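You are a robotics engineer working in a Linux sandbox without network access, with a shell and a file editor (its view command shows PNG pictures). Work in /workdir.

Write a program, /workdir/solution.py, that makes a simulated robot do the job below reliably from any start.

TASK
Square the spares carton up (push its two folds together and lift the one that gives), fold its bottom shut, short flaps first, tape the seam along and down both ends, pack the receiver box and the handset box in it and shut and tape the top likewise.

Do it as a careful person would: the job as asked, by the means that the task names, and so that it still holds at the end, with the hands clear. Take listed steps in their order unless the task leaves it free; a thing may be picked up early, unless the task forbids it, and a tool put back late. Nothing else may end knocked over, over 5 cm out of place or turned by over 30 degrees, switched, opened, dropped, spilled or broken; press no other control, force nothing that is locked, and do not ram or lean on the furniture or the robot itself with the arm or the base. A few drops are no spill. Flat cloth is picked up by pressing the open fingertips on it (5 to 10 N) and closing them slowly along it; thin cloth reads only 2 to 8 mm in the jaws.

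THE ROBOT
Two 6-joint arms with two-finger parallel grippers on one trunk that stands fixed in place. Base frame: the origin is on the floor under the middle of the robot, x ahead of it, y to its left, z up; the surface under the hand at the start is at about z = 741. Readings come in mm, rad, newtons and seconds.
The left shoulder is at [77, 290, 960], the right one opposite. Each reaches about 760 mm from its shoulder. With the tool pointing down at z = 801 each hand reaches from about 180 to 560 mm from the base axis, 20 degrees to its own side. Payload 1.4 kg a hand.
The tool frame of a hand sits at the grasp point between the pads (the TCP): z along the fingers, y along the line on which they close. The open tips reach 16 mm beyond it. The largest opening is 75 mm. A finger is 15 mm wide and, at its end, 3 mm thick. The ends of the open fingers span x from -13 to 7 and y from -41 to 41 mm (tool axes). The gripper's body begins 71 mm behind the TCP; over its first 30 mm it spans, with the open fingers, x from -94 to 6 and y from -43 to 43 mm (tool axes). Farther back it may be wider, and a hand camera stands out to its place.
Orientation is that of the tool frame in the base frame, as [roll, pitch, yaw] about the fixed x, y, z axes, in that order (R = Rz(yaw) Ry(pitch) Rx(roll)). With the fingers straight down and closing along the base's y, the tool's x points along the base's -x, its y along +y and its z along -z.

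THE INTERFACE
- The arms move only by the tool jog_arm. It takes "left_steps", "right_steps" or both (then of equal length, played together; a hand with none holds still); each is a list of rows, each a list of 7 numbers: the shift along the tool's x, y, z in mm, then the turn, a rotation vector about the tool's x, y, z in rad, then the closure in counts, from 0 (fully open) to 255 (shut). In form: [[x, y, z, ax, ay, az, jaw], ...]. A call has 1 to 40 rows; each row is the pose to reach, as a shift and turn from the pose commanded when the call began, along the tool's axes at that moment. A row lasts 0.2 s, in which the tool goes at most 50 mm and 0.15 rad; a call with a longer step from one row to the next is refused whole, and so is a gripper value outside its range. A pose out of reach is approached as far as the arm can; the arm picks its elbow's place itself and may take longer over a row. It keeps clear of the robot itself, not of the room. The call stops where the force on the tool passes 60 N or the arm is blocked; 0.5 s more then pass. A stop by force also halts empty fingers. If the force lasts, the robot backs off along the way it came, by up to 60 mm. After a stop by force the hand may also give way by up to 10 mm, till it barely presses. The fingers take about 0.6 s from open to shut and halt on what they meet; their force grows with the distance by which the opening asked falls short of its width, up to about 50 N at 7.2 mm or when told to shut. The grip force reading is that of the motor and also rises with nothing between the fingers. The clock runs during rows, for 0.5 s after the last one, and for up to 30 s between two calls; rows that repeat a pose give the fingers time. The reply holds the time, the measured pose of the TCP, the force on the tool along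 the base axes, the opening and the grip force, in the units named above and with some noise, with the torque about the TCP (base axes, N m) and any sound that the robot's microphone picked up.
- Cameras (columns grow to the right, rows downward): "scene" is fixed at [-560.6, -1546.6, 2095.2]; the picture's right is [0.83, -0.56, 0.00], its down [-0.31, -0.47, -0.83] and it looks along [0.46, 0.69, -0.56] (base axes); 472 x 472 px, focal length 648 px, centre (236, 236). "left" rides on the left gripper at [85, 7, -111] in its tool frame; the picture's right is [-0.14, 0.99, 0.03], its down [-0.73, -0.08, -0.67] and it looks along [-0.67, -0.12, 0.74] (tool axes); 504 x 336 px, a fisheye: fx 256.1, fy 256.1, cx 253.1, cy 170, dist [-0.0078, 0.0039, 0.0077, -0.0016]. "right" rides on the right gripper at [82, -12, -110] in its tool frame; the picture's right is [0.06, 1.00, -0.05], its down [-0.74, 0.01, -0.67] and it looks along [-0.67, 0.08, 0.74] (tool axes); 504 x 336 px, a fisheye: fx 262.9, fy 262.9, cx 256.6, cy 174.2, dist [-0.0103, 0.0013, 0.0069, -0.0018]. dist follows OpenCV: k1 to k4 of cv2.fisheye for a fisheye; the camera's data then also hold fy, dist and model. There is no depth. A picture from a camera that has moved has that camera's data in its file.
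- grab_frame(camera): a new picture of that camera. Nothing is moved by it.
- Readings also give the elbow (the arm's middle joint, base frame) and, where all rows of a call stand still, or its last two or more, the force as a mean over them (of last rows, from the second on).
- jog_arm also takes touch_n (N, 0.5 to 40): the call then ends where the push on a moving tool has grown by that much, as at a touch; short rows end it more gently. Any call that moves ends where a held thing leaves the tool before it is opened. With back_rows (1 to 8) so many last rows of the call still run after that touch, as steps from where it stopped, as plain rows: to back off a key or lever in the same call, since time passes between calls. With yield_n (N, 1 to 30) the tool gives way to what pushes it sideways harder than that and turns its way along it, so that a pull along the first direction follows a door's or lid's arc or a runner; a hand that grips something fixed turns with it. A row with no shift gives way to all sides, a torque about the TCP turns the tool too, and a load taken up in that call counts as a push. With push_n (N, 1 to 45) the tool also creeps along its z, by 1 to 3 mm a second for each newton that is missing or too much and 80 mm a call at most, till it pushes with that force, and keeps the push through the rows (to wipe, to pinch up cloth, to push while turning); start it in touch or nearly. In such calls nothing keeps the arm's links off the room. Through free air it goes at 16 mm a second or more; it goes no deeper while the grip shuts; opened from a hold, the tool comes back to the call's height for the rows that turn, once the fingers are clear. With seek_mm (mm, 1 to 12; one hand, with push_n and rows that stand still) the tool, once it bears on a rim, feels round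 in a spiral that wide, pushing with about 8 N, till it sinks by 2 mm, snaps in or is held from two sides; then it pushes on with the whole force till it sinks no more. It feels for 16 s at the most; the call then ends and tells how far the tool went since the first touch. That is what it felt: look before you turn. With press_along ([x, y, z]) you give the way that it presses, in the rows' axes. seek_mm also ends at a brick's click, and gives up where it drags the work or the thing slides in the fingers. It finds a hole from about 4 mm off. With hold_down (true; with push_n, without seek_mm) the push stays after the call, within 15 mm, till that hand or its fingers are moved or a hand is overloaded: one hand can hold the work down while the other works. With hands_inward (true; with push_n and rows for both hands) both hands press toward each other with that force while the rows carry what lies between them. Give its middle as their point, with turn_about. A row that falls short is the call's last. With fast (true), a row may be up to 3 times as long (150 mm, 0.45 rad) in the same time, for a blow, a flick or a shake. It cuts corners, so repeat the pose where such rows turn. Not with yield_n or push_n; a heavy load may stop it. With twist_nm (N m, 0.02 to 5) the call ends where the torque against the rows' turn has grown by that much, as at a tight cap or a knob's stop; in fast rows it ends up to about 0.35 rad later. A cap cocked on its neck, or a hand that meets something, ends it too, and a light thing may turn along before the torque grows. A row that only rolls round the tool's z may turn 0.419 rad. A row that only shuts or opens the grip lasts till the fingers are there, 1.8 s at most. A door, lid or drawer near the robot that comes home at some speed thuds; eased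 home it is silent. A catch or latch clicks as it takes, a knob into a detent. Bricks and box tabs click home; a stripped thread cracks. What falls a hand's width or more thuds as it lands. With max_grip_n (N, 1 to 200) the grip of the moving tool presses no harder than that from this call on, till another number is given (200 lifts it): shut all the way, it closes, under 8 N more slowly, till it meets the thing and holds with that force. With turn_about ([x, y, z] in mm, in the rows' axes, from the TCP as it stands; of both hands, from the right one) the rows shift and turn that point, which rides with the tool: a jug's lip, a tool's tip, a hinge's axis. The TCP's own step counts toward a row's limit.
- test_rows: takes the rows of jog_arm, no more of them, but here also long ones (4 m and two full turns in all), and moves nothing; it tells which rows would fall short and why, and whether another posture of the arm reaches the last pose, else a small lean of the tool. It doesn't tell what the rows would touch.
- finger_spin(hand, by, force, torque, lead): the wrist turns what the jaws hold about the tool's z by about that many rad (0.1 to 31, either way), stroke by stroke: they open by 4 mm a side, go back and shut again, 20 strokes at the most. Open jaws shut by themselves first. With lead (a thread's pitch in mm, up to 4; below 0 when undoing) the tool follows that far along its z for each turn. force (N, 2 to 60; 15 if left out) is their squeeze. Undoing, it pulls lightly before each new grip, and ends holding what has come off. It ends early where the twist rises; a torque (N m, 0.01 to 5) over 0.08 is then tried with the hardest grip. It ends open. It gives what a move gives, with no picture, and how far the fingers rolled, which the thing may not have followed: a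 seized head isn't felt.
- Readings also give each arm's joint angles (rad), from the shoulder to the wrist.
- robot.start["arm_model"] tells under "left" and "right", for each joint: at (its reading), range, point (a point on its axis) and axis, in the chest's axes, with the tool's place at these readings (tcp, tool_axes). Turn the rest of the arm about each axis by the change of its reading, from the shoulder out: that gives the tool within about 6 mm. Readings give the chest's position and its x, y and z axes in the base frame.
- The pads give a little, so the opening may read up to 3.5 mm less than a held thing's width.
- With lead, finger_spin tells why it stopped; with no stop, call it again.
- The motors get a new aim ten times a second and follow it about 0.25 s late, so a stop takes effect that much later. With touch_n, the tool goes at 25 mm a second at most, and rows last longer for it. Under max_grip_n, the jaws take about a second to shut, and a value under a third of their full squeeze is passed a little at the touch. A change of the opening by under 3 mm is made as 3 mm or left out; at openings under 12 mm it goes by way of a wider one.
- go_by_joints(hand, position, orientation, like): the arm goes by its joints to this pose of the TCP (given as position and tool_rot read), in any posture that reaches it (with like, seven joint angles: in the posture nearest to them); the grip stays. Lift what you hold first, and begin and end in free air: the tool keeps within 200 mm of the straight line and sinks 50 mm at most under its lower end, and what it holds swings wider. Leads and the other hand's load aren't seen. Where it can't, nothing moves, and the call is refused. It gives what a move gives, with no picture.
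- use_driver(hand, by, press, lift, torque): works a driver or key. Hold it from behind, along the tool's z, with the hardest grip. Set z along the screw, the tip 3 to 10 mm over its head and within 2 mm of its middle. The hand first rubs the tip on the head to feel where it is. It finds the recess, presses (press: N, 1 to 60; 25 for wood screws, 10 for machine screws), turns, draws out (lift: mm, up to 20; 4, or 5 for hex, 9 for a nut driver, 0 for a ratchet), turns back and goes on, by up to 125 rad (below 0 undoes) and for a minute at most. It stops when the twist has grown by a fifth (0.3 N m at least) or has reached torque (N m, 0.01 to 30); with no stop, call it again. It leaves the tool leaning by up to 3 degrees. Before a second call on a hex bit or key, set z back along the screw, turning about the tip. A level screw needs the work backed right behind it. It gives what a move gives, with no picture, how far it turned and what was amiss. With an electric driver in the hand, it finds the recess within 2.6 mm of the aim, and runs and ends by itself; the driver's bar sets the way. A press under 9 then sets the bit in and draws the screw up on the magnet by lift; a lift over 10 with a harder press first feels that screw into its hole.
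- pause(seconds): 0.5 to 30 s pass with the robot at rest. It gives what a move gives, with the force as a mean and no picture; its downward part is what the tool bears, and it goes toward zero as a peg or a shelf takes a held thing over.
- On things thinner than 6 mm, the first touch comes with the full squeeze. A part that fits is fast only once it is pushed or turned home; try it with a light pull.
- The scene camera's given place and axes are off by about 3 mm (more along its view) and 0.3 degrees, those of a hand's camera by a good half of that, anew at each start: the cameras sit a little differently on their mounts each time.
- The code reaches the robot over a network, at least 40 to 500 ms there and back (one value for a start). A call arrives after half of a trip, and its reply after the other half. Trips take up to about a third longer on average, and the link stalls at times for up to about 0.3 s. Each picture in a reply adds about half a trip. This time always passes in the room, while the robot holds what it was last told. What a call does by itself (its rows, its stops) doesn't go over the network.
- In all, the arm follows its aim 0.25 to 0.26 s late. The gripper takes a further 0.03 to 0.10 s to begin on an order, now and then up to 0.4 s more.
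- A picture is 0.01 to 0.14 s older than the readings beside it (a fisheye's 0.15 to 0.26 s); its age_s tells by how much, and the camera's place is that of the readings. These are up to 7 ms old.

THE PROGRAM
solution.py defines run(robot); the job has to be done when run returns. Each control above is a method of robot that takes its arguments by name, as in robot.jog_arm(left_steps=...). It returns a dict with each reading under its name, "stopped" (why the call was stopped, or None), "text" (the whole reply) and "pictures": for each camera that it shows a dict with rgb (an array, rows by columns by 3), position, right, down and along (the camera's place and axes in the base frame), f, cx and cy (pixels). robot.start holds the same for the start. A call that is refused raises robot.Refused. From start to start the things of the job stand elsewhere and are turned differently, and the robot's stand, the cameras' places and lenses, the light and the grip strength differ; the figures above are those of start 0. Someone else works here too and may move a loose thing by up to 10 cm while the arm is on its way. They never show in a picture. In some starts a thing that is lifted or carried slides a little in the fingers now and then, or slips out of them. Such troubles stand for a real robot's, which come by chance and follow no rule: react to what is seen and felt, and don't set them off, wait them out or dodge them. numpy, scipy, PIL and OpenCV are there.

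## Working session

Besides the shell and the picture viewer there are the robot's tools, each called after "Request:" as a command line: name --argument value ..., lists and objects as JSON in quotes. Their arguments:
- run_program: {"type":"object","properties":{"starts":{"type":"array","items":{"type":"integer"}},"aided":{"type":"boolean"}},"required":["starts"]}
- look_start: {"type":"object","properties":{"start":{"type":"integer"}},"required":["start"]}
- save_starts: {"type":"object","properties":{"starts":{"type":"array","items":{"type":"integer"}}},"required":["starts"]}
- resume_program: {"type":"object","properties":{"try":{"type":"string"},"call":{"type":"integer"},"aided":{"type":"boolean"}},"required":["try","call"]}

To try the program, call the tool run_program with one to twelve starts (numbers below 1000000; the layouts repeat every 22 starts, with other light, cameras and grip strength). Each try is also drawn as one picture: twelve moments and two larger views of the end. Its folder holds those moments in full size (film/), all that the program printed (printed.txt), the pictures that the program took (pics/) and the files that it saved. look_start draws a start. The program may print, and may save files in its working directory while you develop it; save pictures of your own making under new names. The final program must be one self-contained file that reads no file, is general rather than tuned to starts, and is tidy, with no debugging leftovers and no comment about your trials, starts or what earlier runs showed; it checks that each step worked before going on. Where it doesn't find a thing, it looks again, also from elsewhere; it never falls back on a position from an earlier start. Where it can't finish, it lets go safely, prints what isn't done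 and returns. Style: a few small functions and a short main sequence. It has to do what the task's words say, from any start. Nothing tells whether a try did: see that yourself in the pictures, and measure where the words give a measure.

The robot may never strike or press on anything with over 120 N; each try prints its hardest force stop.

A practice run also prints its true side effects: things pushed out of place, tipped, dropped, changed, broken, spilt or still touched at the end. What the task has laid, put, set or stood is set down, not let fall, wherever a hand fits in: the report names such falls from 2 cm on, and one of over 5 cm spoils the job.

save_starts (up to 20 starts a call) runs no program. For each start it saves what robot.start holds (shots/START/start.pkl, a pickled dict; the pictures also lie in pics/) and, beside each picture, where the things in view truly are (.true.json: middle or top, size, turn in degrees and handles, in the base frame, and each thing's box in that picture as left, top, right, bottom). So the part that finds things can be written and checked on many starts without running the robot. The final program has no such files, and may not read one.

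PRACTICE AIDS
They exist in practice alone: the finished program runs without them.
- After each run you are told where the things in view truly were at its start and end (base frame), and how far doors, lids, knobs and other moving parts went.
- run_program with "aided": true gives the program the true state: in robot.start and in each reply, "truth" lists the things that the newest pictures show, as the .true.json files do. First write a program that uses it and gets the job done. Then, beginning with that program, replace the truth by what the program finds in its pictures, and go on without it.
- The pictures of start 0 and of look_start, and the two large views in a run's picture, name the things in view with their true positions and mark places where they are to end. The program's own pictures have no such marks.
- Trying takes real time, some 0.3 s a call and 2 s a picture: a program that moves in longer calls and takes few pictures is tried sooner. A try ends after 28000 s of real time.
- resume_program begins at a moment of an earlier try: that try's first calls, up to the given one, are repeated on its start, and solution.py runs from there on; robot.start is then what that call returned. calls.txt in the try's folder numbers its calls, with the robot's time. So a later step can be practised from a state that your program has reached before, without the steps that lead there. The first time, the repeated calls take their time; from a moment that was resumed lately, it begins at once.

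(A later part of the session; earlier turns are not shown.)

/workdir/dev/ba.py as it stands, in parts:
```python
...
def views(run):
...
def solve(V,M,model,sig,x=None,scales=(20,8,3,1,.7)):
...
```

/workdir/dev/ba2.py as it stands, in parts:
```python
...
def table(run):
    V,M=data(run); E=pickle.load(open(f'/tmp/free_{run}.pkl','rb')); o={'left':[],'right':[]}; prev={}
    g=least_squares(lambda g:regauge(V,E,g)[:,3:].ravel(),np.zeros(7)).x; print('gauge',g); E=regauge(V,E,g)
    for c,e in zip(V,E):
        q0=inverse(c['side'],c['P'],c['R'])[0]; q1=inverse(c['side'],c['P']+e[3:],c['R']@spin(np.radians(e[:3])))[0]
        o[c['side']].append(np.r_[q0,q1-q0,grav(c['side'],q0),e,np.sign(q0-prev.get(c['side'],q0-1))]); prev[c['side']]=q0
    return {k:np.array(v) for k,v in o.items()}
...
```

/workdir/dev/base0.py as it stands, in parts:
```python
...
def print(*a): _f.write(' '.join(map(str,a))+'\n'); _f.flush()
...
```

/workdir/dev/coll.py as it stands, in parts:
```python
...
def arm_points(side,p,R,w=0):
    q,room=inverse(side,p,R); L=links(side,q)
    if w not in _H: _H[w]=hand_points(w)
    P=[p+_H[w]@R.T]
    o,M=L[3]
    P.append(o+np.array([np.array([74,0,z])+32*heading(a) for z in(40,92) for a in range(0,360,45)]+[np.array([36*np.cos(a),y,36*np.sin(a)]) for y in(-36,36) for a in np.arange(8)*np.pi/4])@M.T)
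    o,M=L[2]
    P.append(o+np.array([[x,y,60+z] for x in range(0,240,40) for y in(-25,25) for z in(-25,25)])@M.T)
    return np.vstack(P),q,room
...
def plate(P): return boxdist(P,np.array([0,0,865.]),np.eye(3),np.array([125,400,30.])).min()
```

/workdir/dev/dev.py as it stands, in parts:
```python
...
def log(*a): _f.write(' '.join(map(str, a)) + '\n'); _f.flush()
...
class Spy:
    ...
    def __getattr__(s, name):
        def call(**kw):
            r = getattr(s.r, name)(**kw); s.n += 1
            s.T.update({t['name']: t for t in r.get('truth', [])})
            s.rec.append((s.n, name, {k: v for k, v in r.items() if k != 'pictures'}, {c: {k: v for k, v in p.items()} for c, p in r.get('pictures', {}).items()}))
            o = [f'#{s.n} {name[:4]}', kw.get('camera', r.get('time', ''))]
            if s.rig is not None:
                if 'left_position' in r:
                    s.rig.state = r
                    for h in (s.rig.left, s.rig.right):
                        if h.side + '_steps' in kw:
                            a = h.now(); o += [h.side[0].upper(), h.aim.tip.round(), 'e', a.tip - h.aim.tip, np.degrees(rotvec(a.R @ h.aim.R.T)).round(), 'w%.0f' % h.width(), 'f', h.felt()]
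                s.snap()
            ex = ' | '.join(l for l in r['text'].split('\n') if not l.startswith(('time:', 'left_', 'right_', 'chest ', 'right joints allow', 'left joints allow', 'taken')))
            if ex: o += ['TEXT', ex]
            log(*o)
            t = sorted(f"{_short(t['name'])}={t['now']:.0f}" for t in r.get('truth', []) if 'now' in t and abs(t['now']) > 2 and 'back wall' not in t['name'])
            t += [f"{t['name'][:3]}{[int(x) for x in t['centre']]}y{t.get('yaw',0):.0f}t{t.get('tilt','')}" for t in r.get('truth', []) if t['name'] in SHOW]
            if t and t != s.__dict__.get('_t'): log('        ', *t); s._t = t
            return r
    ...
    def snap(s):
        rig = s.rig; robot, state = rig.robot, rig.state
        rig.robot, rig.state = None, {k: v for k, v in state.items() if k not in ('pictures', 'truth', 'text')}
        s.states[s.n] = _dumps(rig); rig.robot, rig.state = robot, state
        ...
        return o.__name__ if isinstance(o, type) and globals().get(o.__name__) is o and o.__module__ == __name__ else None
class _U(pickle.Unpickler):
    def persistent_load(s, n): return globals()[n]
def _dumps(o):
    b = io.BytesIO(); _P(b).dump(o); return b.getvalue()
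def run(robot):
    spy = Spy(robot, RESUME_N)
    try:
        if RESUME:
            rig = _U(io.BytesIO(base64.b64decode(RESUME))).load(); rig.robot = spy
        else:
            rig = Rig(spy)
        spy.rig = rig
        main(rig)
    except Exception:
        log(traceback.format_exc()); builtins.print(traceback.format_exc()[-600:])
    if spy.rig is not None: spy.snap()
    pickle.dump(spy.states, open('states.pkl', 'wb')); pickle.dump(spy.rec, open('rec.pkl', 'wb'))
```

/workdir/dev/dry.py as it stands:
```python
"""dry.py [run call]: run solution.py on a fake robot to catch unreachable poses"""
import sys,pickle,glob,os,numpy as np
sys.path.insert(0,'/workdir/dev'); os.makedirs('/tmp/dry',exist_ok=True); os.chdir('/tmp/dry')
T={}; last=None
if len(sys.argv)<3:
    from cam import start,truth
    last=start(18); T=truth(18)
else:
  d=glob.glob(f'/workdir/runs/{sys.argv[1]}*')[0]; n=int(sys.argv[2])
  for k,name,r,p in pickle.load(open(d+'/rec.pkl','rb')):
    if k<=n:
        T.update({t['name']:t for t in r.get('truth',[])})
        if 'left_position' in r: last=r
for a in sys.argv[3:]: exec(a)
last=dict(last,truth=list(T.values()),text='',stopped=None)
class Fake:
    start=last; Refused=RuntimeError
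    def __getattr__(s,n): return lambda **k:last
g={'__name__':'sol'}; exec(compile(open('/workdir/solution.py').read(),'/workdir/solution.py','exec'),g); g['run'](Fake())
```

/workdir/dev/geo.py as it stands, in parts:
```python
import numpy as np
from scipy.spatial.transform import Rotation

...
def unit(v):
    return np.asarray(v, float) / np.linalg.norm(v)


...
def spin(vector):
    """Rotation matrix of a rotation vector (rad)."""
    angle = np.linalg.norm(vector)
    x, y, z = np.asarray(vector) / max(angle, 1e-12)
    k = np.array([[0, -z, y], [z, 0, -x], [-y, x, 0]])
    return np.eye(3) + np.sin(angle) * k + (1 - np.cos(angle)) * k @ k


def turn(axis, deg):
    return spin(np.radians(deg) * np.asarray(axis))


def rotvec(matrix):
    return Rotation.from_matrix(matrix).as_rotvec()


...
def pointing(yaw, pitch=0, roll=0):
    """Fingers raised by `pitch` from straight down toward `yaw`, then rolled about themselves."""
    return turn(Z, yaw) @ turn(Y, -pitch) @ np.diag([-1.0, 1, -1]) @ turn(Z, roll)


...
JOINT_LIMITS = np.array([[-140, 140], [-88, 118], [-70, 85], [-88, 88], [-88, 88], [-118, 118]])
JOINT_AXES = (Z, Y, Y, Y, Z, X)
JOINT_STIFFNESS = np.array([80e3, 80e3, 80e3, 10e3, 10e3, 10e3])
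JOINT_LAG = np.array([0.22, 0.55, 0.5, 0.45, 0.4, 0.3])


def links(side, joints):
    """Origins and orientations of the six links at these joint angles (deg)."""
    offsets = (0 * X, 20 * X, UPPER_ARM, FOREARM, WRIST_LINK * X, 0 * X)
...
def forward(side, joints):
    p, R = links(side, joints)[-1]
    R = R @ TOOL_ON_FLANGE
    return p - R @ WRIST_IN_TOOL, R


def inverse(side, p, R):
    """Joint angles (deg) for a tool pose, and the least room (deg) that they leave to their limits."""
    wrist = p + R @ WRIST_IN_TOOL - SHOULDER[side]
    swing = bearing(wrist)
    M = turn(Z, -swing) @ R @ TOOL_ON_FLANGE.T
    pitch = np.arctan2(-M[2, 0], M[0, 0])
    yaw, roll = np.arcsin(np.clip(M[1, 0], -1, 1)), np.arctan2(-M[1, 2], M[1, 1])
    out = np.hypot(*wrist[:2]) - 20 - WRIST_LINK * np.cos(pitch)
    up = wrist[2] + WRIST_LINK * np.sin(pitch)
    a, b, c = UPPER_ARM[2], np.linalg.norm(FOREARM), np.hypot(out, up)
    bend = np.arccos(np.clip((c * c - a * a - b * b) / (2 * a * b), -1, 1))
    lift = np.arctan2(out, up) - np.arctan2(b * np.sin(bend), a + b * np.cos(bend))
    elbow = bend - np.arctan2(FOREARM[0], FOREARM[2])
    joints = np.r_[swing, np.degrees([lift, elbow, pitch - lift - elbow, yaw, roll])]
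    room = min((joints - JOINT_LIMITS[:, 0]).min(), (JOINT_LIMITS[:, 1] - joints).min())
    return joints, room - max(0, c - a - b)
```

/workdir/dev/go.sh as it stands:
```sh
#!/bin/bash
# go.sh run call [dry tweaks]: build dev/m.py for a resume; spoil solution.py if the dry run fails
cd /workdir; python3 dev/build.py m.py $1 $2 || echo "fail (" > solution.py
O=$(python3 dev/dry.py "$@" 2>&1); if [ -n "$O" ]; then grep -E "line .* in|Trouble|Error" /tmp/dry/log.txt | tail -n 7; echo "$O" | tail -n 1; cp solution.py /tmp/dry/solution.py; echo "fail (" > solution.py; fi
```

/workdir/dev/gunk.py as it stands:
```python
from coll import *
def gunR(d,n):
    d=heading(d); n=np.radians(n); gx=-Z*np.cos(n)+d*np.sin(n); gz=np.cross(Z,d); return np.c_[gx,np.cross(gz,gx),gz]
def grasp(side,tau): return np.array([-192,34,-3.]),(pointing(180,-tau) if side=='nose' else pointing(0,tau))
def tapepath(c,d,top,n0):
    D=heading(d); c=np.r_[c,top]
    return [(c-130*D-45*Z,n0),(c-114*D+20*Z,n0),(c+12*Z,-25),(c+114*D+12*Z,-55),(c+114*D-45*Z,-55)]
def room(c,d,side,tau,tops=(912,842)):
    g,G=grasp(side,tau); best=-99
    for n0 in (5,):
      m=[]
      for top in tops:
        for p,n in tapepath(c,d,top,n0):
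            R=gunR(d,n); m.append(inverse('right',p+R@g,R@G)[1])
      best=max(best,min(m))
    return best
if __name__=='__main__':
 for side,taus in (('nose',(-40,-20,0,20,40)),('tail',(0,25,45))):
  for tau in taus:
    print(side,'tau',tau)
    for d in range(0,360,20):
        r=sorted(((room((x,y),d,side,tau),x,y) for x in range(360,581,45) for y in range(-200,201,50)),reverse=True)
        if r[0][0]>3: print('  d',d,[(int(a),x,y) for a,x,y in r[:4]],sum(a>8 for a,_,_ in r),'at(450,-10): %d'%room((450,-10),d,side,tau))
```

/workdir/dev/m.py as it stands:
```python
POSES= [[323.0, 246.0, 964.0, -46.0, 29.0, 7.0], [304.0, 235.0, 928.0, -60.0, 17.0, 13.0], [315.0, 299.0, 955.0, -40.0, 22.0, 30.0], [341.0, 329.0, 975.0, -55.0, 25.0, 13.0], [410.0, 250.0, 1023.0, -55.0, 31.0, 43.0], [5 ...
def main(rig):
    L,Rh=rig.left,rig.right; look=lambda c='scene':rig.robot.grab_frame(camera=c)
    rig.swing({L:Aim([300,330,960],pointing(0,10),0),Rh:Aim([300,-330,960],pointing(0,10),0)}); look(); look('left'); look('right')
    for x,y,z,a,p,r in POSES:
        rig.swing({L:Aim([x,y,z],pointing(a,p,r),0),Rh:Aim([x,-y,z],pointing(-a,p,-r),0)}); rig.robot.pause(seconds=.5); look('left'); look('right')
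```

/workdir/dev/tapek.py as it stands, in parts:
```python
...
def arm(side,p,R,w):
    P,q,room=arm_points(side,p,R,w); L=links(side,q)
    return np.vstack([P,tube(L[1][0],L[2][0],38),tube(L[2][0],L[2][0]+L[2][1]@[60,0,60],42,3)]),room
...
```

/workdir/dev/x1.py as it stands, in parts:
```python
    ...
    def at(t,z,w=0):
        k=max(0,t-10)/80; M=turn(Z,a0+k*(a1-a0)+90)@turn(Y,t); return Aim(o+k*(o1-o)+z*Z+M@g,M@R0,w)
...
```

View /workdir/v/layouts.png

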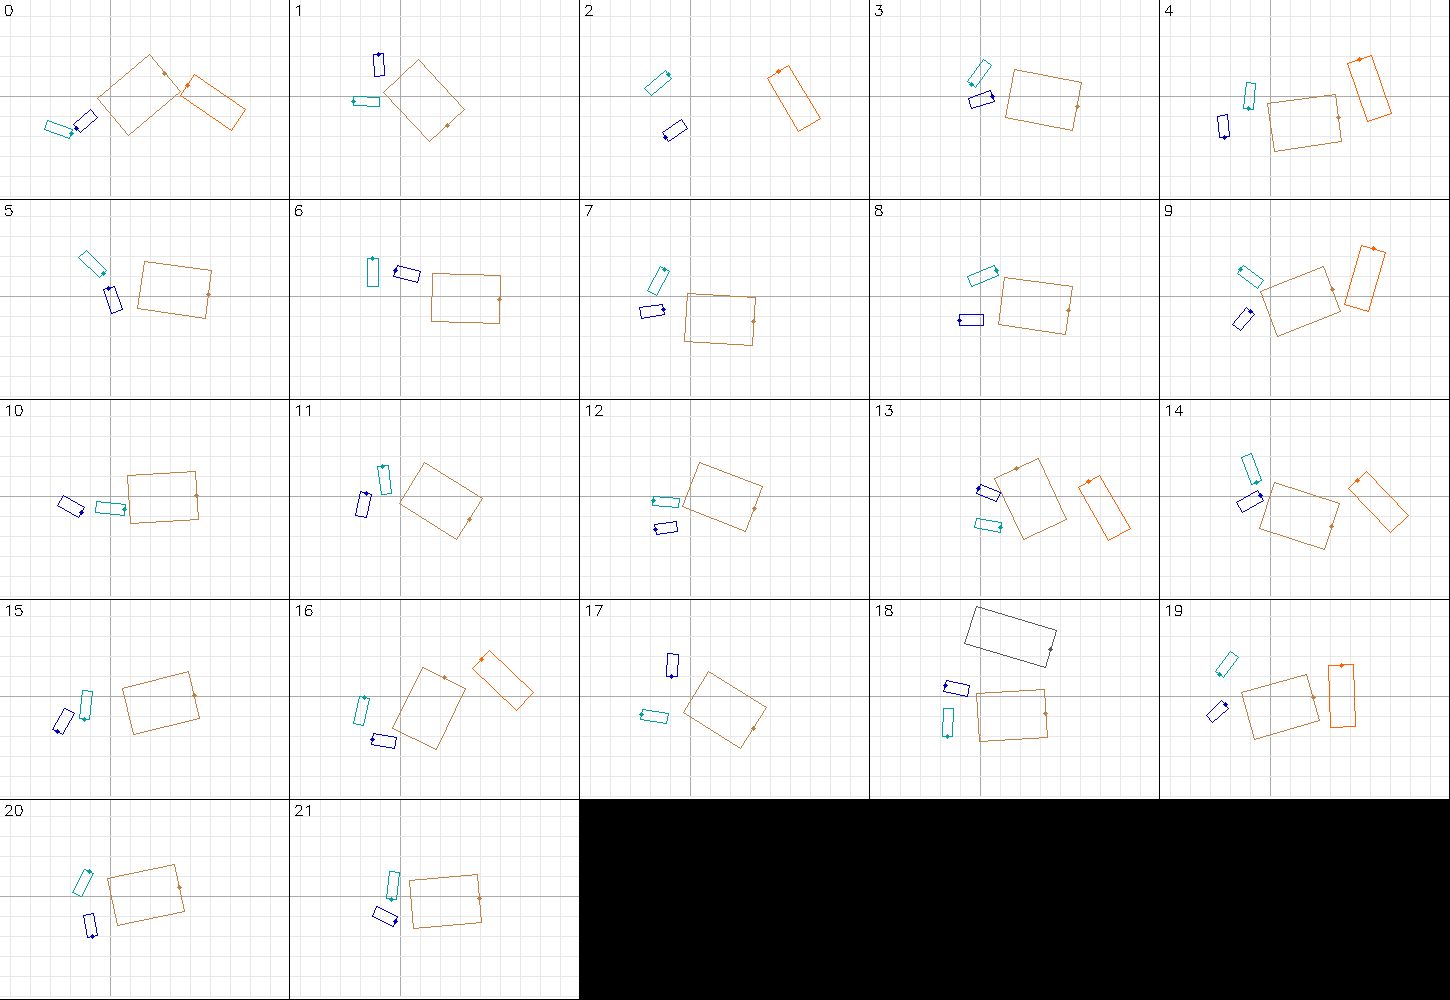

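View /workdir/start0/pics/000_scene.png

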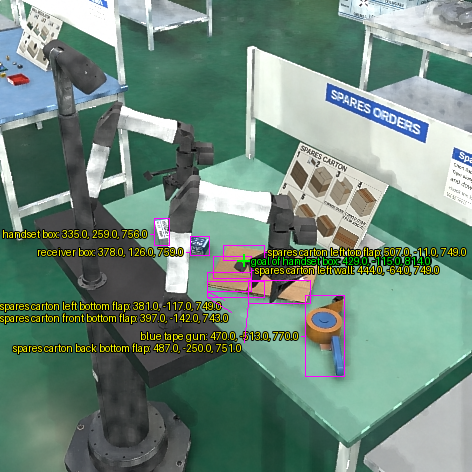

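```bash
cd /workdir && cat > dev/motion.py <<'EOF'


class Trouble(Exception):
    """A step did not work."""


class Aim:
    """Where a hand is to be, how wide its jaws are, and with what force it pushes at a point of the tool."""

    def __init__(self, p, R, width, push=(0, 0, 0), at=(0, 0, 16)):
        self.p, self.R, self.width = np.array(p, float), R, width
        self.push, self.at = np.array(push, float), np.array(at, float)

    def but(self, **changes):
        return Aim(**{**vars(self), **changes})

    def shifted(self, by, **changes):
        return self.but(p=self.p + by, **changes)

    def toward(self, other, share):
        R = self.R @ spin(share * rotvec(self.R.T @ other.R))
        tip = self.p + self.R @ other.at
        return tip_at(tip + share * (other.tip - tip), R, self.width + share * (other.width - self.width),
                      self.push + share * (other.push - self.push), other.at)

    @property
    def tip(self):
        return self.p + self.R @ self.at


def tip_at(point, R, width=0, push=(0, 0, 0), at=(0, 0, 16)):
    return Aim(point - R @ at, R, width, push, at)


def give(side, joints, point, force):
    """How far (deg) the soft joints must be led ahead for the arm to exert this force at this point."""
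    frames = links(side, joints)
    axes = np.array([R @ axis for (_, R), axis in zip(frames, JOINT_AXES)])
    moments = np.cross(point - np.array([p for p, _ in frames]), force)
    return np.degrees((axes * moments).sum(1) / JOINT_STIFFNESS)


class Hand:
    """One arm. Aims are true poses: the errors of the joints' readings are allowed for here."""

    def __init__(self, rig, side):
        self.rig, self.side, self.sign = rig, side, 1 if side == "left" else -1
        self.zero, self.mount, self.trend = np.zeros(6), np.zeros(6), np.zeros(6)
        self.weight, self.weight_at = 0.0, np.zeros(3)
        self.commanded = self.reading()
        self.aim = Aim(*self.commanded, self.width())

    def reading(self):
        state = self.rig.state
        R = Rotation.from_euler("xyz", state[self.side + "_tool_rot"]).as_matrix()
        return np.array(state[self.side + "_position"]), R

    def width(self):
        return self.rig.state[self.side + "_grip_width"]

    def joints(self, aim):
        return inverse(self.side, aim.p, aim.R)[0]

    def room(self, aim):
        """The least room (deg) that the joints have to their limits at this aim."""
        joints, beyond = inverse(self.side, aim.p, aim.R)
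        return ((joints - self.zero - JOINT_LIMITS.T) * [[1], [-1]]).min() - beyond

    def load(self, joints, aim):
        return (give(self.side, joints, aim.tip, aim.push)
                + give(self.side, joints, aim.p + aim.R @ self.weight_at, self.weight * Z))

    def slack(self, joints, aim):
        """By how much (deg) bending and play keep the joints behind their motors."""
        own = give(self.side, joints, aim.p + aim.R @ HAND_MIDDLE, HAND_WEIGHT * Z)
        return JOINT_BENDING * (own + self.load(joints, aim)) + JOINT_PLAY * self.trend

    def joints_now(self):
        joints = inverse(self.side, *self.reading())[0] + self.zero
        return joints - self.slack(joints, self.aim)

    def now(self):
        p, R = forward(self.side, self.joints_now())
        return self.aim.but(p=p, R=R)

    def felt(self):
        """The force that the hand exerts, from how far its joints lag behind their aim."""
        joints = self.joints(self.aim)
        per_newton = np.transpose([give(self.side, joints, self.aim.tip, axis) for axis in (X, Y, Z)])
        return self.aim.push + np.linalg.lstsq(per_newton, joints - self.joints_now(), rcond=None)[0]

    def eased(self, aim, room=6):
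        """The aim, leant about its tip by as little as gives the joints this much room."""
        for _ in range(30):
            if self.room(aim) >= room:
                break
            leans = [turn(unit(np.subtract(axis, 1)), 2) @ aim.R for axis in np.ndindex(3, 3, 3) if axis != (1, 1, 1)]
            aim = max((aim.but(p=aim.tip - R @ aim.at, R=R) for R in leans), key=self.room)
        return aim

    def command(self, aim):
        if self.room(aim) < 0:
            raise Trouble(f"the {self.side} hand cannot reach {aim.tip.round()} {self.joints(aim).round()}")
        joints = self.joints(aim)
        load = self.load(joints, aim)
        joints = joints - self.zero + self.slack(joints, aim) + load + self.trend * (JOINT_LAG + 0.05 * abs(load))
        return forward(self.side, np.clip(joints, JOINT_LIMITS[:, 0] + 1, JOINT_LIMITS[:, 1] - 1))

    def rows(self, aims):
        """The rows of one call that lead the hand through these aims."""
        (p0, R0), rows = self.commanded, []
        for aim in aims:
            self.trend = np.clip(self.trend + (self.joints(aim) - self.joints(self.aim)) / 0.2, -1, 1)
            p, R = self.commanded = self.command(aim)
            self.aim = aim
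            jaw = int(np.clip(round(255 * (1 - aim.width / 75)), 0, 255))
            rows.append([*(R0.T @ (p - p0)).tolist(), *rotvec(R0.T @ R).tolist(), jaw])
        return rows

    def anchor(self):
        """Command the pose that the hand has, so that the rows have a known origin."""
        self.aim = self.now().but(push=0 * Z)
        p, R = self.commanded = self.reading()
        self.rig.state = self.rig.robot.go_by_joints(
            hand=self.side, position=p.tolist(), orientation=Rotation.from_matrix(R).as_euler("xyz").tolist())


class Rig:
    """Both arms, and the height of the table."""

    def __init__(self, robot):
        self.robot, self.state, self.table = robot, robot.start, None
        self.hands = self.left, self.right = Hand(self, "left"), Hand(self, "right")

    def play(self, tracks):
        """Send one row for each aim of the tracks, which are of equal length."""
        for first in range(0, len(next(iter(tracks.values()))), 40):
            rows = {hand.side + "_steps": hand.rows(aims[first:first + 40]) for hand, aims in tracks.items()}
            self.state = self.robot.jog_arm(**rows)
            if self.state["stopped"] or "short" in self.state["text"]:
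                for hand in tracks:
                    hand.anchor()
                raise Trouble("a move was stopped")

    def move(self, paths, speed=100, rest=0):
        """Lead each hand through its aims (lists of equal length) in straight lines, at `speed` mm/s."""
        paths = {hand: [hand.aim] + (way if isinstance(way, list) else [way]) for hand, way in paths.items()}
        tracks = {hand: [] for hand in paths}
        for leg in range(1, len(next(iter(paths.values())))):
            count = 1
            for hand, way in paths.items():
                (p0, R0), (p1, R1) = hand.command(way[leg - 1]), hand.command(way[leg])
                length = max(np.linalg.norm(p1 - p0), 250 * np.linalg.norm(rotvec(R0.T @ R1)))
                count = max(count, int(np.ceil(length / min(0.2 * speed, 32))))
            for hand, way in paths.items():
                tracks[hand] += [hand.eased(way[leg - 1].toward(way[leg], (i + 1) / count), 0) for i in range(count)]
        self.play({hand: track + track[-1:] * rest for hand, track in tracks.items()})

    def swing(self, aims, speed=160, rest=0):
        """Go to these aims through free air by turning each joint evenly."""
        paths = {hand: [] for hand in aims}
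        for hand, aim in aims.items():
            start, end = hand.joints(hand.aim), hand.joints(aim)
            for share in (0.25, 0.5, 0.75):
                p, R = forward(hand.side, start + share * (end - start))
                paths[hand].append(hand.aim.toward(aim, share).but(p=p, R=R))
            paths[hand].append(aim)
        self.move(paths, speed, rest)
EOF
python3 - <<'EOF'
s=open('/workdir/dev/geo.py').read()
s=s.replace('''JOINT_LAG = np.array([0.22, 0.55, 0.5, 0.45, 0.4, 0.3])
''','''JOINT_LAG = np.array([0.22, 0.55, 0.5, 0.45, 0.4, 0.3])
JOINT_PLAY = np.array([0.17, 0.02, 0.01, 0.01, 0.04, 0.02])
JOINT_BENDING = 0.07
HAND_WEIGHT, HAND_MIDDLE = 5.9, np.array([-30.0, 0, -100])
''')
s=s.replace('''and the least room (deg) that they leave to their limits."""''','''and by how much (mm) it is out of reach."""''')
s=s.replace('''    joints = np.r_[swing, np.degrees([lift, elbow, pitch - lift - elbow, yaw, roll])]
    room = min((joints - JOINT_LIMITS[:, 0]).min(), (JOINT_LIMITS[:, 1] - joints).min())
    return joints, room - max(0, c - a - b)
''','''    return np.r_[swing, np.degrees([lift, elbow, pitch - lift - elbow, yaw, roll])], max(0, c - a - b)
''')
open('/workdir/dev/geo.py','w').write(s)
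s=open('/workdir/dev/coll.py').read()
s=s.replace("q,room=inverse(side,p,R);","q,room=inverse(side,p,R); room=((q-JOINT_LIMITS.T)*[[1],[-1]]).min()-room;")
open('/workdir/dev/coll.py','w').write(s)
EOF
sed -i '1i import itertools\n\nimport cv2' dev/geo.py
cat > dev/see.py <<'EOF'


class View:
    """A picture of a hand's camera, and where it was taken from."""

    def __init__(self, hand):
        picture = hand.rig.robot.grab_frame(camera=hand.side)["pictures"][hand.side]
        p, R = hand.reading()
        self.side, self.joints, self.rgb = hand.side, hand.joints_now() - hand.zero, picture["rgb"]
        self.place = R.T @ (picture["position"] - p)
        self.axes = R.T @ np.c_[picture["right"], picture["down"], picture["along"]]
        self.focal, self.centre = np.array([picture["f"], picture["fy"]]), np.array([picture["cx"], picture["cy"]]) - 0.5
        self.lens = np.r_[picture["dist"][::-1], 1]
        self.correct(hand.zero, hand.mount)

    def correct(self, zero, mount):
        p, R = forward(self.side, self.joints + zero)
        self.p, self.R = p + R @ (self.place + mount[:3]), R @ spin(np.radians(mount[3:])) @ self.axes

    def pixels(self, points):
        d = (points - self.p) @ self.R
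        across = np.linalg.norm(d[..., :2], axis=-1, keepdims=True) + 1e-9
        angle = np.arctan2(across, d[..., 2:])
        return self.centre + self.focal * d[..., :2] / across * angle * np.polyval(self.lens, np.minimum(angle, 1.4) ** 2)

    def rays(self, pixels):
        """Directions of these pixels in the camera's axes."""
        d = (pixels - self.centre) / self.focal
        angle = radius = np.linalg.norm(d, axis=-1, keepdims=True) + 1e-9
        for _ in range(4):
            angle = radius / np.polyval(self.lens, angle ** 2)
        return np.concatenate([d / radius * np.sin(angle), np.cos(angle)], -1)

    def on_fingers(self, pixels):
        """Which of these pixels show the camera's own shut hand."""
        rays = self.rays(pixels) @ self.axes.T
        _, y, z = np.moveaxis(self.place + rays * (15 - self.place[0]) / np.minimum(rays[..., :1], -1e-3), -1, 0)
        return (z < 10) & (abs(y) < np.where(z < -58, 54, 10 - 0.35 * z))


def refine(misfit, start, spread, scales):
    """Robust least squares: values near `start` that make the misfits small, judged on ever finer scales."""
    x, firmness = np.array(start, float), np.asarray(spread, float) ** -2
    for scale in scales:
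        r = misfit(x)
        J = np.transpose([(misfit(x + 1e-3 * e) - r) / 1e-3 for e in np.eye(len(x))])
        w = (scale + r * r / scale) ** -2
        x = x - np.linalg.solve(J.T * w @ J + np.diag(firmness), J.T @ (w * r) + firmness * (x - start))
    return x


def features(view):
    grey = cv2.createCLAHE(2, (4, 4)).apply(cv2.cvtColor(view.rgb, cv2.COLOR_RGB2GRAY))
    points, looks = cv2.SIFT_create(1500, contrastThreshold=0.02).detectAndCompute(grey, None)
    if not points:
        return np.zeros((0, 3)), np.zeros((0, 128))
    pixels = np.array([point.pt for point in points]) - 0.25
    free = ~view.on_fingers(pixels)
    return view.rays(pixels)[free], np.sqrt(looks / looks.sum(1, keepdims=True))[free]


def shared_features(views):
    """For each spot that two views show: their numbers and their rays to it."""
    found, pairs = [features(view) for view in views], []
    for (i, (rays, looks)), (j, (other_rays, other_looks)) in itertools.combinations(enumerate(found), 2):
        if min(len(rays), len(other_rays)) > 2:
            unlike = 1 - looks @ other_looks.T
            best, two = unlike.argmin(1), np.partition(unlike, 1, axis=1)
            clear = (two[:, 0] < 0.64 * two[:, 1]) & (unlike.argmin(0)[best] == np.arange(len(best)))
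            pairs += [(i, j, rays[k], other_rays[best[k]]) for k in np.flatnonzero(clear)]
    return map(np.array, zip(*pairs))


def calibrate(rig, views):
    """Find the joints' zeros and the cameras' mounts with which the rays to shared spots meet."""
    i, j, rays, other_rays = shared_features(views)

    def misfit(x):
        for view in views:
            view.correct(*x.reshape(2, 2, 6)[int(view.side == "right")])
        p, R = np.array([view.p for view in views]), np.array([view.R for view in views])
        a, b = np.einsum("nab,nb->na", R[i], rays), np.einsum("nab,nb->na", R[j], other_rays)
        ta, tb = np.cross(p[j] - p[i], a), np.cross(p[j] - p[i], b)
        return views[0].focal[0] * (ta * b).sum(1) / np.sqrt((ta * ta + tb * tb).sum(1))

    spread = np.tile(np.repeat([3, 3, 2, 0.2], 3), 2)
    x = refine(misfit, np.zeros(24), spread, np.repeat([20, 8, 3, 1, 0.7], 4))
    if (abs(misfit(x)) < 0.7).mean() < 0.3:
        raise Trouble("the hands' pictures do not agree")
    for hand, (zero, mount) in zip(rig.hands, x.reshape(2, 2, 6)):
        hand.zero, hand.mount = zero, mount
EOF
echo "geo.py motion.py see.py" > dev/PARTS
cat > dev/lib.py <<'EOF'
"""all parts as one module, for offline tests"""
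import os,sys,pickle,glob,time
for _p in open('/workdir/dev/PARTS').read().split(): exec(compile(open('/workdir/dev/'+_p).read(),'/workdir/dev/'+_p,'exec'))
np.set_printoptions(precision=1,suppress=True,linewidth=220)
def save(f,rgb): cv2.imwrite(f,np.ascontiguousarray(rgb[...,::-1]))
def sheet(I,cols,f='/workdir/v/a.png'):
    I=[np.dstack([i]*3) if i.ndim==2 else i for i in I]; I=I+[0*I[0]]*(-len(I)%cols); save(f,np.vstack([np.hstack(I[i:i+cols]) for i in range(0,len(I),cols)]).astype(np.uint8))
EOF
cat > dev/t1.py <<'EOF'
from lib import *
class F:
    def grab_frame(s,camera): return dict(pictures=s.p)
for run in sorted(glob.glob('/workdir/runs/054*')):
    f=F(); rig=None; V=[]
    for n,name,r,p in pickle.load(open(run+'/rec.pkl','rb')):
        if 'left_position' in r:
            if rig is None: f.start=r; rig=Rig(f)
            q=[h.joints_now() for h in rig.hands]; rig.state=r
            for h,q0 in zip(rig.hands,q):
                h.aim=Aim(*h.reading(),0)
                if name=='jog_arm': h.trend=np.sign(h.joints_now()-q0)
        f.p=p
        for h in rig.hands:
            if h.side in p: V.append(View(h))
    tests={h:[tip_at(np.array(P)*[1,h.sign,1],pointing(h.sign*a,b)) for P,a,b in(((480,100,740),-30,0),((480,100,860),-80,74),((480,0,915),-40,30),((450,550,740),30,0))] for h in rig.hands}
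    def tips(): return np.array([(lambda p,R:p+16*R[:,2])(*forward(h.side,h.joints(a)+h.zero)) for h in rig.hands for a in tests[h]])
    t=time.time(); calibrate(rig,V); T=tips(); print(run,time.time()-t,rig.left.zero,rig.left.mount,rig.right.zero,rig.right.mount)
    for sub in([0,2,4,6,8,10,12,14,16,18],[0,1,3,5,7,9,11,13,15,17],[0,6,7,14,15,16,18]):
        calibrate(rig,[V[2*k+s] for k in sub for s in(0,1)]); print('   ',np.linalg.norm(tips()-T,axis=1))
EOF
cd dev && python3 t1.py
```

```text
/workdir/runs/054_start0 12.258986711502075 [ 0.2  0.8 -0.3  4.   1.8 -0.4] [-0.6  0.6 -2.4 -0.  -0.   0. ] [ 0.8  0.7 -0.2  1.8  0.5 -2.1] [ 2.  -1.3 -1.8 -0.1 -0.   0. ]
    [1.5 1.3 1.6 1.4 2.4 1.9 2.2 2.3]
    [3.8 3.9 3.9 3.8 2.4 2.6 2.5 2.4]
    [3.3 2.6 3.2 3.3 2.4 2.2 2.3 2.4]
/workdir/runs/054_start18 12.826426982879639 [-1.   0.8 -0.4 -0.6  0.6 -0.2] [-1.5  0.8  1.   0.  -0.2 -0. ] [-1.   0.9 -0.3  1.7  0.5 -0.7] [ 1.5 -2.1 -0.   0.  -0.2  0.1]
    [1.8 1.5 1.8 1.8 2.3 1.7 2.2 2.3]
    [1.7 2.1 1.7 1.7 0.5 1.5 0.8 0.5]
    [1.8 1.5 1.9 1.8 2.7 2.  2.7 2.7]
/workdir/runs/054_start5 11.646974325180054 [-1.   0.9 -0.3  2.7  0.9  2.4] [ 0.1 -2.2  0.9  0.  -0.1  0.1] [-0.7  0.6  0.4  3.6  0.2 -1.1] [ 1.7 -0.8 -2.6  0.1 -0.2 -0. ]
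    [2.1 1.9 2.1 2.1 2.1 2.  2.2 2.1]
    [1.1 1.5 1.2 1.1 1.  2.3 1.2 1. ]
    [2.2 2.  2.3 2.2 1.  1.1 1.1 1. ]
/workdir/runs/054_start9 10.228469133377075 [ 0.1  0.8 -0.3  1.8 -0.3  0.8] [-1.3 -0.8 -0.4  0.1 -0.   0. ] [ 0.4  0.7 -0.4  1.8 -1.  -0.5] [-0.6  1.8  0.7 -0.  -0.  -0.1]
    [0.5 0.5 0.5 0.5 1.5 1.4 1.5 1.5]
    [3.1 3.  3.1 3.1 1.8 1.6 1.9 1.8]
    [0.9 1.3 1.  0.9 0.6 1.1 0.5 0.6]
```

```bash
cd /workdir && python3 - <<'EOF'
s=open('dev/see.py').read()
i=s.index('def shared_features')
s=s[:i]+'''def shared_features(views):
    """All features (view number and ray), and the pairs of them that look alike."""
    rays, looks = zip(*map(features, views))
    first, pairs = np.cumsum([0, *map(len, rays)]), []
    for i, j in itertools.combinations(range(len(views)), 2):
        if min(len(rays[i]), len(rays[j])) > 2:
            unlike = 1 - looks[i] @ looks[j].T
            best, two = unlike.argmin(1), np.partition(unlike, 1, axis=1)
            clear = (two[:, 0] < 0.64 * two[:, 1]) & (unlike.argmin(0)[best] == np.arange(len(best)))
            pairs.append([first[i] + np.flatnonzero(clear), first[j] + best[clear]])
    return np.repeat(np.arange(len(views)), np.diff(first)), np.vstack(rays), np.hstack(pairs)


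def crossings(starts, rays, spot):
    """For each ray, the point where all rays to its spot meet best."""
    across = np.eye(3) - rays[:, :, None] * rays[:, None]
    A, b = np.zeros((spot.max() + 1, 3, 3)) + 1e-9 * np.eye(3), np.zeros((spot.max() + 1, 3, 1))
    np.add.at(A, spot, across)
    np.add.at(b, spot, across @ starts[..., None])
    return np.linalg.solve(A, b)[spot, :, 0]


def calibrate(rig, views):
    """Find the joints' zeros and the cameras' mounts with which the rays to shared spots meet."""
    seen_in, rays, pairs = shared_features(views)
    focal, spread = views[0].focal[0], np.tile(np.repeat([3, 3, 2, 0.2], 3), 2)

    def lines(x, which):
        for view in views:
            view.correct(*x.reshape(2, 2, 6)[int(view.side == "right")])
        p, R = np.array([view.p for view in views]), np.array([view.R for view in views])
        return p[seen_in[which]], np.einsum("...ab,...b->...a", R[seen_in[which]], rays[which])

    def pair_misfit(x):
        (p, q), (a, b) = lines(x, pairs)
        a_side, b_side = np.cross(q - p, a), np.cross(q - p, b)
        return focal * (a_side * b).sum(1) / np.sqrt((a_side ** 2 + b_side ** 2).sum(1))

    def spot_misfit(x):
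        p, d = lines(x, used)
        return focal * np.cross(d, unit(crossings(p, d, spot[used]) - p)).ravel()

    x = refine(pair_misfit, np.zeros(24), spread, np.repeat([20, 8, 3, 1], 3))
    pairs = pairs[:, abs(pair_misfit(x)) < 1]
    spot = connected_components(coo_matrix((pairs[0] >= 0, tuple(pairs)), (len(rays),) * 2), directed=False)[1]
    used = np.bincount(spot)[spot] > 2
    if used.sum() < 200:
        raise Trouble("the hands' pictures do not agree")
    x = refine(spot_misfit, x, spread, [2, 1, 1, 0.5, 0.5, 0.5])
    for hand, (zero, mount) in zip(rig.hands, x.reshape(2, 2, 6)):
        hand.zero, hand.mount = zero, mount
    rig.dbg = used.sum(), np.median(abs(spot_misfit(x))), crossings(*lines(x, used), spot[used])
'''
open('dev/see.py','w').write(s)
s=open('dev/geo.py').read()
s=s.replace("from scipy.spatial","from scipy.sparse import coo_matrix\nfrom scipy.sparse.csgraph import connected_components\nfrom scipy.spatial").replace("np.asarray(v, float) / np.linalg.norm(v)","np.asarray(v, float) / np.linalg.norm(v, axis=-1, keepdims=True)")
open('dev/geo.py','w').write(s)
EOF
cd dev; sed -i "s/print('   ',np.linalg.norm(tips()-T,axis=1))/print('   ',np.linalg.norm(tips()-T,axis=1),(tips()-T)[[0,4]].ravel(),rig.dbg[:2])/" t1.py; python3 t1.py
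```

```text
/workdir/runs/054_start0 11.914691925048828 [ 0.2  0.8 -0.3  4.   1.7 -0.3] [-0.3  0.8 -2.7  0.   0.   0. ] [ 0.8  0.7 -0.1  1.7  0.5 -2.1] [ 1.9 -1.3 -2.1 -0.1 -0.   0. ]
    [3.  2.9 3.4 3.  1.8 1.5 1.9 1.8] [-0.8 -2.9 -0.1  0.5 -1.3  1.2] (np.int64(3022), np.float64(0.1753907825995763))
    [1.3 1.3 1.3 1.3 1.2 0.8 1.1 1.2] [ 0.5  0.5  1.1  0.5 -0.4 -1. ] (np.int64(4008), np.float64(0.17049677791327916))
    [1.6 1.5 1.6 1.6 1.9 2.1 2.1 1.9] [-0.5 -0.9  1.2 -0.6  1.8 -0. ] (np.int64(1496), np.float64(0.14627449453988206))
/workdir/runs/054_start18 12.138566732406616 [-1.   0.7 -0.3 -0.6  0.6 -0.2] [-1.3  0.8  1.   0.1 -0.2 -0. ] [-1.   0.9 -0.4  1.8  0.5 -0.7] [ 2.2 -2.4  0.  -0.  -0.2  0.1]
    [1.1 1.  1.2 1.1 2.  1.5 2.  2. ] [-0.  -0.9  0.7 -0.2  0.8  1.8] (np.int64(4272), np.float64(0.1936192138776238))
    [1.3 1.5 1.4 1.3 0.8 1.4 1.  0.8] [ 0.6  0.8  0.8  0.5 -0.5 -0.4] (np.int64(4765), np.float64(0.1836992759489211))
    [1.1 1.  1.2 1.1 1.5 1.2 1.5 1.5] [ 0.  -1.1  0.1 -0.1  1.   1.1] (np.int64(2013), np.float64(0.14982307336683012))
/workdir/runs/054_start5 10.734708786010742 [-1.   0.9 -0.   2.5  0.8  2.5] [-0.2 -2.1  0.7  0.  -0.2  0.1] [-0.7  0.6  0.3  3.8  0.2 -1.1] [ 2.7 -1.3 -2.1  0.1 -0.3  0. ]
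    [1.  1.2 1.1 1.  1.8 1.7 1.9 1.8] [ 0.6  0.3  0.7 -0.2  1.6  0.8] (np.int64(2596), np.float64(0.1739760164417838))
    [0.7 0.9 0.7 0.7 1.  1.6 1.1 1. ] [ 0.1  0.6 -0.3  0.1 -0.8 -0.6] (np.int64(2872), np.float64(0.14888033101201503))
    [1.7 1.5 1.9 1.7 0.8 1.  0.9 0.8] [-0.6 -1.3 -1.  -0.7  0.3 -0.1] (np.int64(1173), np.float64(0.1424381037260223))
/workdir/runs/054_start9 11.358100652694702 [ 0.   0.8 -0.3  1.9 -0.4  0.8] [-1.3 -0.6 -0.6  0.1 -0.   0. ] [ 0.3  0.5 -0.2  1.7 -1.  -0.6] [-0.1  1.7  0.6 -0.  -0.1 -0. ]
    [2.6 2.5 2.8 2.6 2.8 2.3 2.7 2.8] [ 0.1 -1.7  2.   0.3  0.3  2.8] (np.int64(2496), np.float64(0.19843683686829863))
    [2.3 2.1 2.6 2.3 3.7 3.3 3.6 3.7] [ 0.   2.2 -0.6 -0.9  1.1 -3.4] (np.int64(3221), np.float64(0.18544665255402148))
    [1.9 1.5 1.9 1.9 1.9 1.9 2.  1.9] [ 0.2 -0.4  1.9 -0.   1.5  1.1] (np.int64(1097), np.float64(0.16041788933880138))
```

```bash
cd /workdir/dev && cat > genposes.py <<'EOF'
from tapek import *
import pickle
rng=np.random.default_rng(1); C=[]
CP=np.array([85,0,-111.]); look=np.array([-.5,0,.866])
def cam(side,q,x):
    p,R=forward(side,q+x[:6]); return p+R@(CP+x[6:9]),R@spin(np.radians(x[9:12]))
def jac(side,q):
    p0,R0=cam(side,q,np.zeros(12)); J=[]
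    for e in np.eye(12):
        p,R=cam(side,q,1e-3*e); J.append(np.r_[p-p0,np.degrees(rotvec(R@R0.T))]*1e3)
    J=np.transpose(J); d=p0-[500,0,900]
    G=np.transpose([np.r_[e,0,0,0] for e in np.eye(3)]+[np.r_[np.cross(e,d)*np.pi/180,e] for e in np.eye(3)]+[np.r_[d/100,0,0,0]])
    N=J[:,:6]@np.diag([.06,.03,.03,.05,.05,.05])**2@J[:,:6].T+np.diag([.4,.4,.4,.05,.05,.05])**2
    F=np.c_[J*(side=='left'),J*(side=='right'),G]; return F.T@np.linalg.solve(N,F)
M=np.array([-1,1,1,1,-1,-1])
def ok(q):
    p,R=forward('left',q); A,room=arm('left',p,R,0)
    return room>9 and A[:,1].min()>45 and A[:,2].min()>850 and plate(A)>40 and (A[:,0]-.4*(A[:,2]-740)).max()<540
while len(C)<1500:
    q=np.round(rng.uniform([-50,-40,-55,-75,-75,-105],[40,50,60,78,75,105])/5)*5; p,R=forward('left',q)
    if (R@look)@unit([650,-100,800]-p-R@CP)>.85 and ok(q): C.append((q,jac('left',q)+jac('right',q*M)))
T=[]
for k,(side,s) in enumerate((('left',1),('right',-1))):
  for P,a,b in(((480,100,740),-30,0),((480,100,860),-80,74),((480,0,915),-40,30)):
    R=pointing(s*a,b); q=inverse(side,np.array(P)*[1,s,1],R)[0]; J=np.zeros((3,31)); J[:,12*k:12*k+6]=np.transpose([(forward(side,q+1e-3*e)[0]-forward(side,q)[0])*1e3 for e in np.eye(6)]); T.append(J)
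T=np.vstack(T); H0=np.diag(np.r_[np.tile(np.repeat([3,3,2,.2],3),2),[100]*7]**-2.)
FIX=[np.array(q) for q in([45,0,-15,75,0,0],[15,0,-15,75,0,0])]
for q in FIX: H0=H0+.3*(jac('left',q)+jac('right',q*M))
cost=lambda H:np.sqrt(np.trace(T@np.linalg.solve(H,T.T))/6)
S=list(range(12))
for it in range(3):
  for k in range(len(S)):
    H=H0+sum(C[j][1] for i,j in enumerate(S) if i!=k); S[k]=min((j for j in range(len(C)) if j==S[k] or j not in S),key=lambda j:cost(H+C[j][1]))
  print(cost(H0+sum(C[j][1] for j in S)))
exec(open('m.py').readline()); print('old',cost(H0+sum(jac('left',q)+jac('right',q*M) for q in [inverse('left',np.array(P[:3]),pointing(*P[3:]))[0] for P in POSES])))
Q=[np.array([-20,10,0,70,0,-20])]+[C[j][0] for j in S]+FIX; n=len(Q)
D=np.array([[np.abs(a-b).max()+(0 if all(ok(a+t*(b-a)) for t in(.2,.4,.6,.8)) else 500) for b in Q] for a in Q])
L=lambda o:D[o[:-1],o[1:]].sum(); best=None
for _ in range(200):
    o=np.r_[0,rng.permutation(n-3)+1,n-2,n-1]
    for _ in range(4):
      for i in range(1,n-3):
        for j in range(i+1,n-2):
            p=np.r_[o[:i],o[i:j+1][::-1],o[j+1:]]
            if L(p)<L(o): o=p
    if best is None or L(o)<L(best): best=o
print(L(best),D[best[:-1],best[1:]])
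for i in best[1:]: print(Q[i].astype(int).tolist(),forward('left',Q[i])[0])
EOF
python3 genposes.py
```

```text
0.472848353078464
0.47192036529108744
0.47192036529108744
old 0.8063545445412446
925.0 [ 55.  65.  55.  60.  80.  30. 110.  45. 145.  30.  80.  80.  60.  30.]
[-50, -15, 25, 75, 50, 35] [ 286.7  253.2 1067.5]
[-50, -30, 15, 75, 30, 100] [ 289.9  213.7 1143.8]
[-25, 15, -40, 75, -10, 100] [ 472.3  122.9 1189.9]
[-5, 40, 0, 65, -65, 40] [386.  132.2 895.3]
[40, -40, 5, 65, -50, 100] [ 281.6  356.  1251.5]
[35, -40, 35, 60, -65, 75] [ 287.4  297.2 1087.1]
[-10, 35, 30, -50, -55, 70] [554.3  98.6 912.4]
[35, 25, 55, -70, -45, 80] [479.1 487.3 922.3]
[-40, -40, 0, 75, -40, -65] [  73.3  109.4 1249.6]
[-40, -25, -25, 65, -30, -95] [ 143.3   72.  1378.5]
[40, -40, 55, 55, -60, -45] [ 252.8  253.5 1023.8]
[-15, 40, -5, 50, -35, -40] [423.5  79.9 874.7]
[45, 0, -15, 75, 0, 0] [ 288.5  528.5 1115.3]
[15, 0, -15, 75, 0, 0] [ 372.2  383.6 1115.3]
```

```bash
cd /workdir/dev && sed -i 's/return room>9 and/return p[0]>200 and p[2]<1230 and room>9 and/' genposes.py && cp m.py m_cal.py && sed -i "s/open('m.py')/open('m_cal.py')/" genposes.py && python3 genposes.py; python3 - <<'EOF'
import sys; sys.path.insert(0,'/workdir/dev')
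from cam import *
for i in range(22):
    s=start(i); print(i,s['left_position'],s['right_position'],end=' ;')
EOF
```

```text
0.48472753877184344
0.48472753877184344
0.48472753877184344
old 0.8063545445412446
1110.0 [ 60.  85. 140. 190.  45.  70. 130.  85.  65.  55.  40.  50.  65.  30.]
[-10, 30, -30, 75, -60, -75] [ 442.1   64.8 1129.4]
[40, -15, 55, 70, -75, 5] [ 235.7  239.1 1005. ]
[-10, 35, 45, -70, -75, -90] [371.3  70.4 932.5]
[40, -35, 15, 45, -40, 100] [ 329.   429.5 1226.5]
[35, -30, 60, 0, -75, 75] [ 359.9  327.4 1029.2]
[35, 25, 55, -70, -45, 80] [479.1 487.3 922.3]
[-45, -35, 25, 45, 10, -50] [ 256.9   97.  1115. ]
[-50, -15, 25, 75, 50, 35] [ 286.7  253.2 1067.5]
[-50, -30, 15, 75, 30, 100] [ 289.9  213.7 1143.8]
[-25, 15, -40, 75, -10, 100] [ 472.3  122.9 1189.9]
[-20, 40, -50, 75, 15, 60] [ 553.   205.5 1050.9]
[-20, 30, -50, 75, -35, 10] [ 451.7   62.6 1128.2]
[45, 0, -15, 75, 0, 0] [ 288.5  528.5 1115.3]
[15, 0, -15, 75, 0, 0] [ 372.2  383.6 1115.3]
0 [310.1, 122.1, 954.8] [260.2, -463.1, 993.7] ;1 [260.2, 468.2, 961.3] [347.2, -182.5, 961.4] ;2 [269.8, 457.1, 996.8] [317.6, -532.8, 949.6] ;3 [305.0, 394.3, 990.9] [270.9, -286.1, 1021.4] ;4 [300.7, 145.4, 1008.8] [339.8, -200.8, 948.1] ;5 [377.9, 442.2, 950.4] [310.2, -245.5, 1002.7] ;6 [379.6, 439.1, 946.3] [319.3, -232.1, 992.2] ;7 [260.8, 469.5, 995.3] [314.6, -112.4, 952.6] ;8 [299.1, 401.7, 948.9] [301.4, -253.3, 948.8] ;9 [359.7, 166.9, 956.2] [380.7, -208.9, 955.2] ;10 [365.7, 464.2, 948.6] [302.3, -253.3, 947.4] ;11 [276.6, 447.5, 987.4] [288.5, -167.4, 1008.2] ;12 [334.6, 513.5, 943.7] [301.3, -141.3, 1003.5] ;13 [313.9, 358.4, 977.3] [286.0, -323.9, 956.6] ;14 [386.5, 180.3, 945.8] [318.1, -531.1, 946.1] ;15 [285.8, 429.2, 990.8] [321.1, -229.1, 1013.1] ;16 [280.2, 437.4, 958.5] [343.1, -194.8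, 959.0] ;17 [268.6, 452.0, 993.6] [291.4, -163.5, 985.8] ;18 [333.0, 515.0, 948.5] [362.9, -154.0, 948.3] ;19 [309.3, 243.9, 991.5] [289.3, -421.7, 977.9] ;20 [274.8, 446.5, 1020.7] [305.0, -135.6, 958.9] ;21 [321.3, 96.2, 955.9] [294.9, -157.2, 1017.8] ;
```

```bash
cd /workdir && cat >> dev/see.py <<'EOF'


SURVEY = [(15, 0, 10, 75, 0, 0), (-20, 30, -50, 75, -35, 10), (-10, 30, -30, 75, -60, -75), (-45, -35, 25, 45, 10, -50),
          (-50, -15, 25, 75, 50, 35), (-50, -30, 15, 75, 30, 100), (-25, 15, -40, 75, -10, 100),
          (-20, 40, -50, 75, 15, 60), (40, -35, 15, 45, -40, 100), (35, -30, 60, 0, -75, 75), (35, 25, 55, -70, -45, 80),
          (-10, 35, 45, -70, -75, -90), (40, -15, 55, 70, -75, 5), (50, 0, 10, 75, 0, 0), (20, 15, -10, 75, 0, 0),
          (-25, 15, -10, 75, 0, 0)]


def posture(hand, joints):
    """The aim that these joint angles give the left hand, or its mirror image for the right."""
    return Aim(*forward(hand.side, np.multiply(joints, [hand.sign, 1, 1, 1, hand.sign, hand.sign])), 0)


def survey(rig):
    """Look at the bench from many sides with both hands, and calibrate the arms by these pictures."""
    views = []
    for hand in rig.hands:
        hand.anchor()
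    for joints in SURVEY:
        rig.swing({hand: posture(hand, joints) for hand in rig.hands}, rest=2)
        views += [View(hand) for hand in rig.hands]
    calibrate(rig, views)
    for hand in rig.hands:
        hand.aim = hand.now()
    return views
EOF
cd dev && python3 - <<'EOF'
from tapek import *
import lib
Q=np.array(lib.SURVEY)
for a,b in zip(Q,Q[1:]):
    o=[]
    for t in np.linspace(0,1,9):
        A,room=arm('left',*forward('left',a+t*(b-a)),0); o.append([room,A[:,1].min(),A[:,2].min(),plate(A),-(A[:,0]-.4*(A[:,2]-740)).max()])
    print(np.min(o,0))
EOF
cd ..; python3 - <<'EOF'
s=open('/workdir/dev/dev.py').read()
s=s.replace("        rig.robot, rig.state = None, {","        rig.dbg = None\n        rig.robot, rig.state = None, {")
s=s.replace("def run(robot):","def keep(name, o): open(name + '.pk', 'wb').write(_dumps(o))\ndef run(robot):")
s=s.replace("{c: {k: v for k, v in p.items()} for","{c: {k: v for k, v in p.items() if k != 'rgb'} for")
open('/workdir/dev/dev.py','w').write(s)
open('/workdir/dev/lib.py','a').write('''class _U(pickle.Unpickler):
    def persistent_load(s, n): return globals()[n]
def kept(f): return _U(open(glob.glob(f if f[0]=='/' else '/workdir/runs/'+f)[0],'rb')).load()
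''')
EOF
cat > dev/m.py <<'EOF'
def main(rig):
    views=survey(rig); keep('survey',(views,rig.robot.T,rig.dbg))
    for h in rig.hands: log(h.zero,h.mount)
    rig.swing({h:posture(h,SURVEY[0]) for h in rig.hands})
EOF
sed -i 's/^class Fake:/last["pictures"]=__import__("cam").start(18)["pictures"]\nclass Fake:/; s/g\[.run.\](Fake())/g["calibrate"]=lambda *a:None; g["run"](Fake())/' dev/dry.py; time dev/go.sh; df -h /workdir | tail -1; du -sh runs
```

```text
[  13.    46.9  942.2   47.2 -348. ]
[  13.    41.4  942.1   47.1 -393.5]
[  13.    25.   939.8   44.8 -393.5]
[  13.    48.5  939.8   44.8 -174.1]
[  13.    48.5  942.    47.  -174.1]
[  13.    58.1  942.    47.  -310.7]
[  13.    60.1  937.    42.  -445.4]
[  13.    86.9  937.    42.  -445.4]
[  13.   176.8  938.4   43.4 -262.5]
[  13.   199.5  881.1   46.2 -425. ]
[  13.    53.8  791.3   44.8 -458.1]
[  13.    53.8  877.5   44.8 -396.3]
[  13.   222.   950.3   55.3 -192.2]
[  13.   269.4  950.4   55.4 -323.7]
[  13.    84.6  950.2   55.2 -337.9]
/dev/vda        252G  2.0G   80G   3% /
469M	runs
real	0m1.324s
user	0m1.407s
sys	0m0.075s
```

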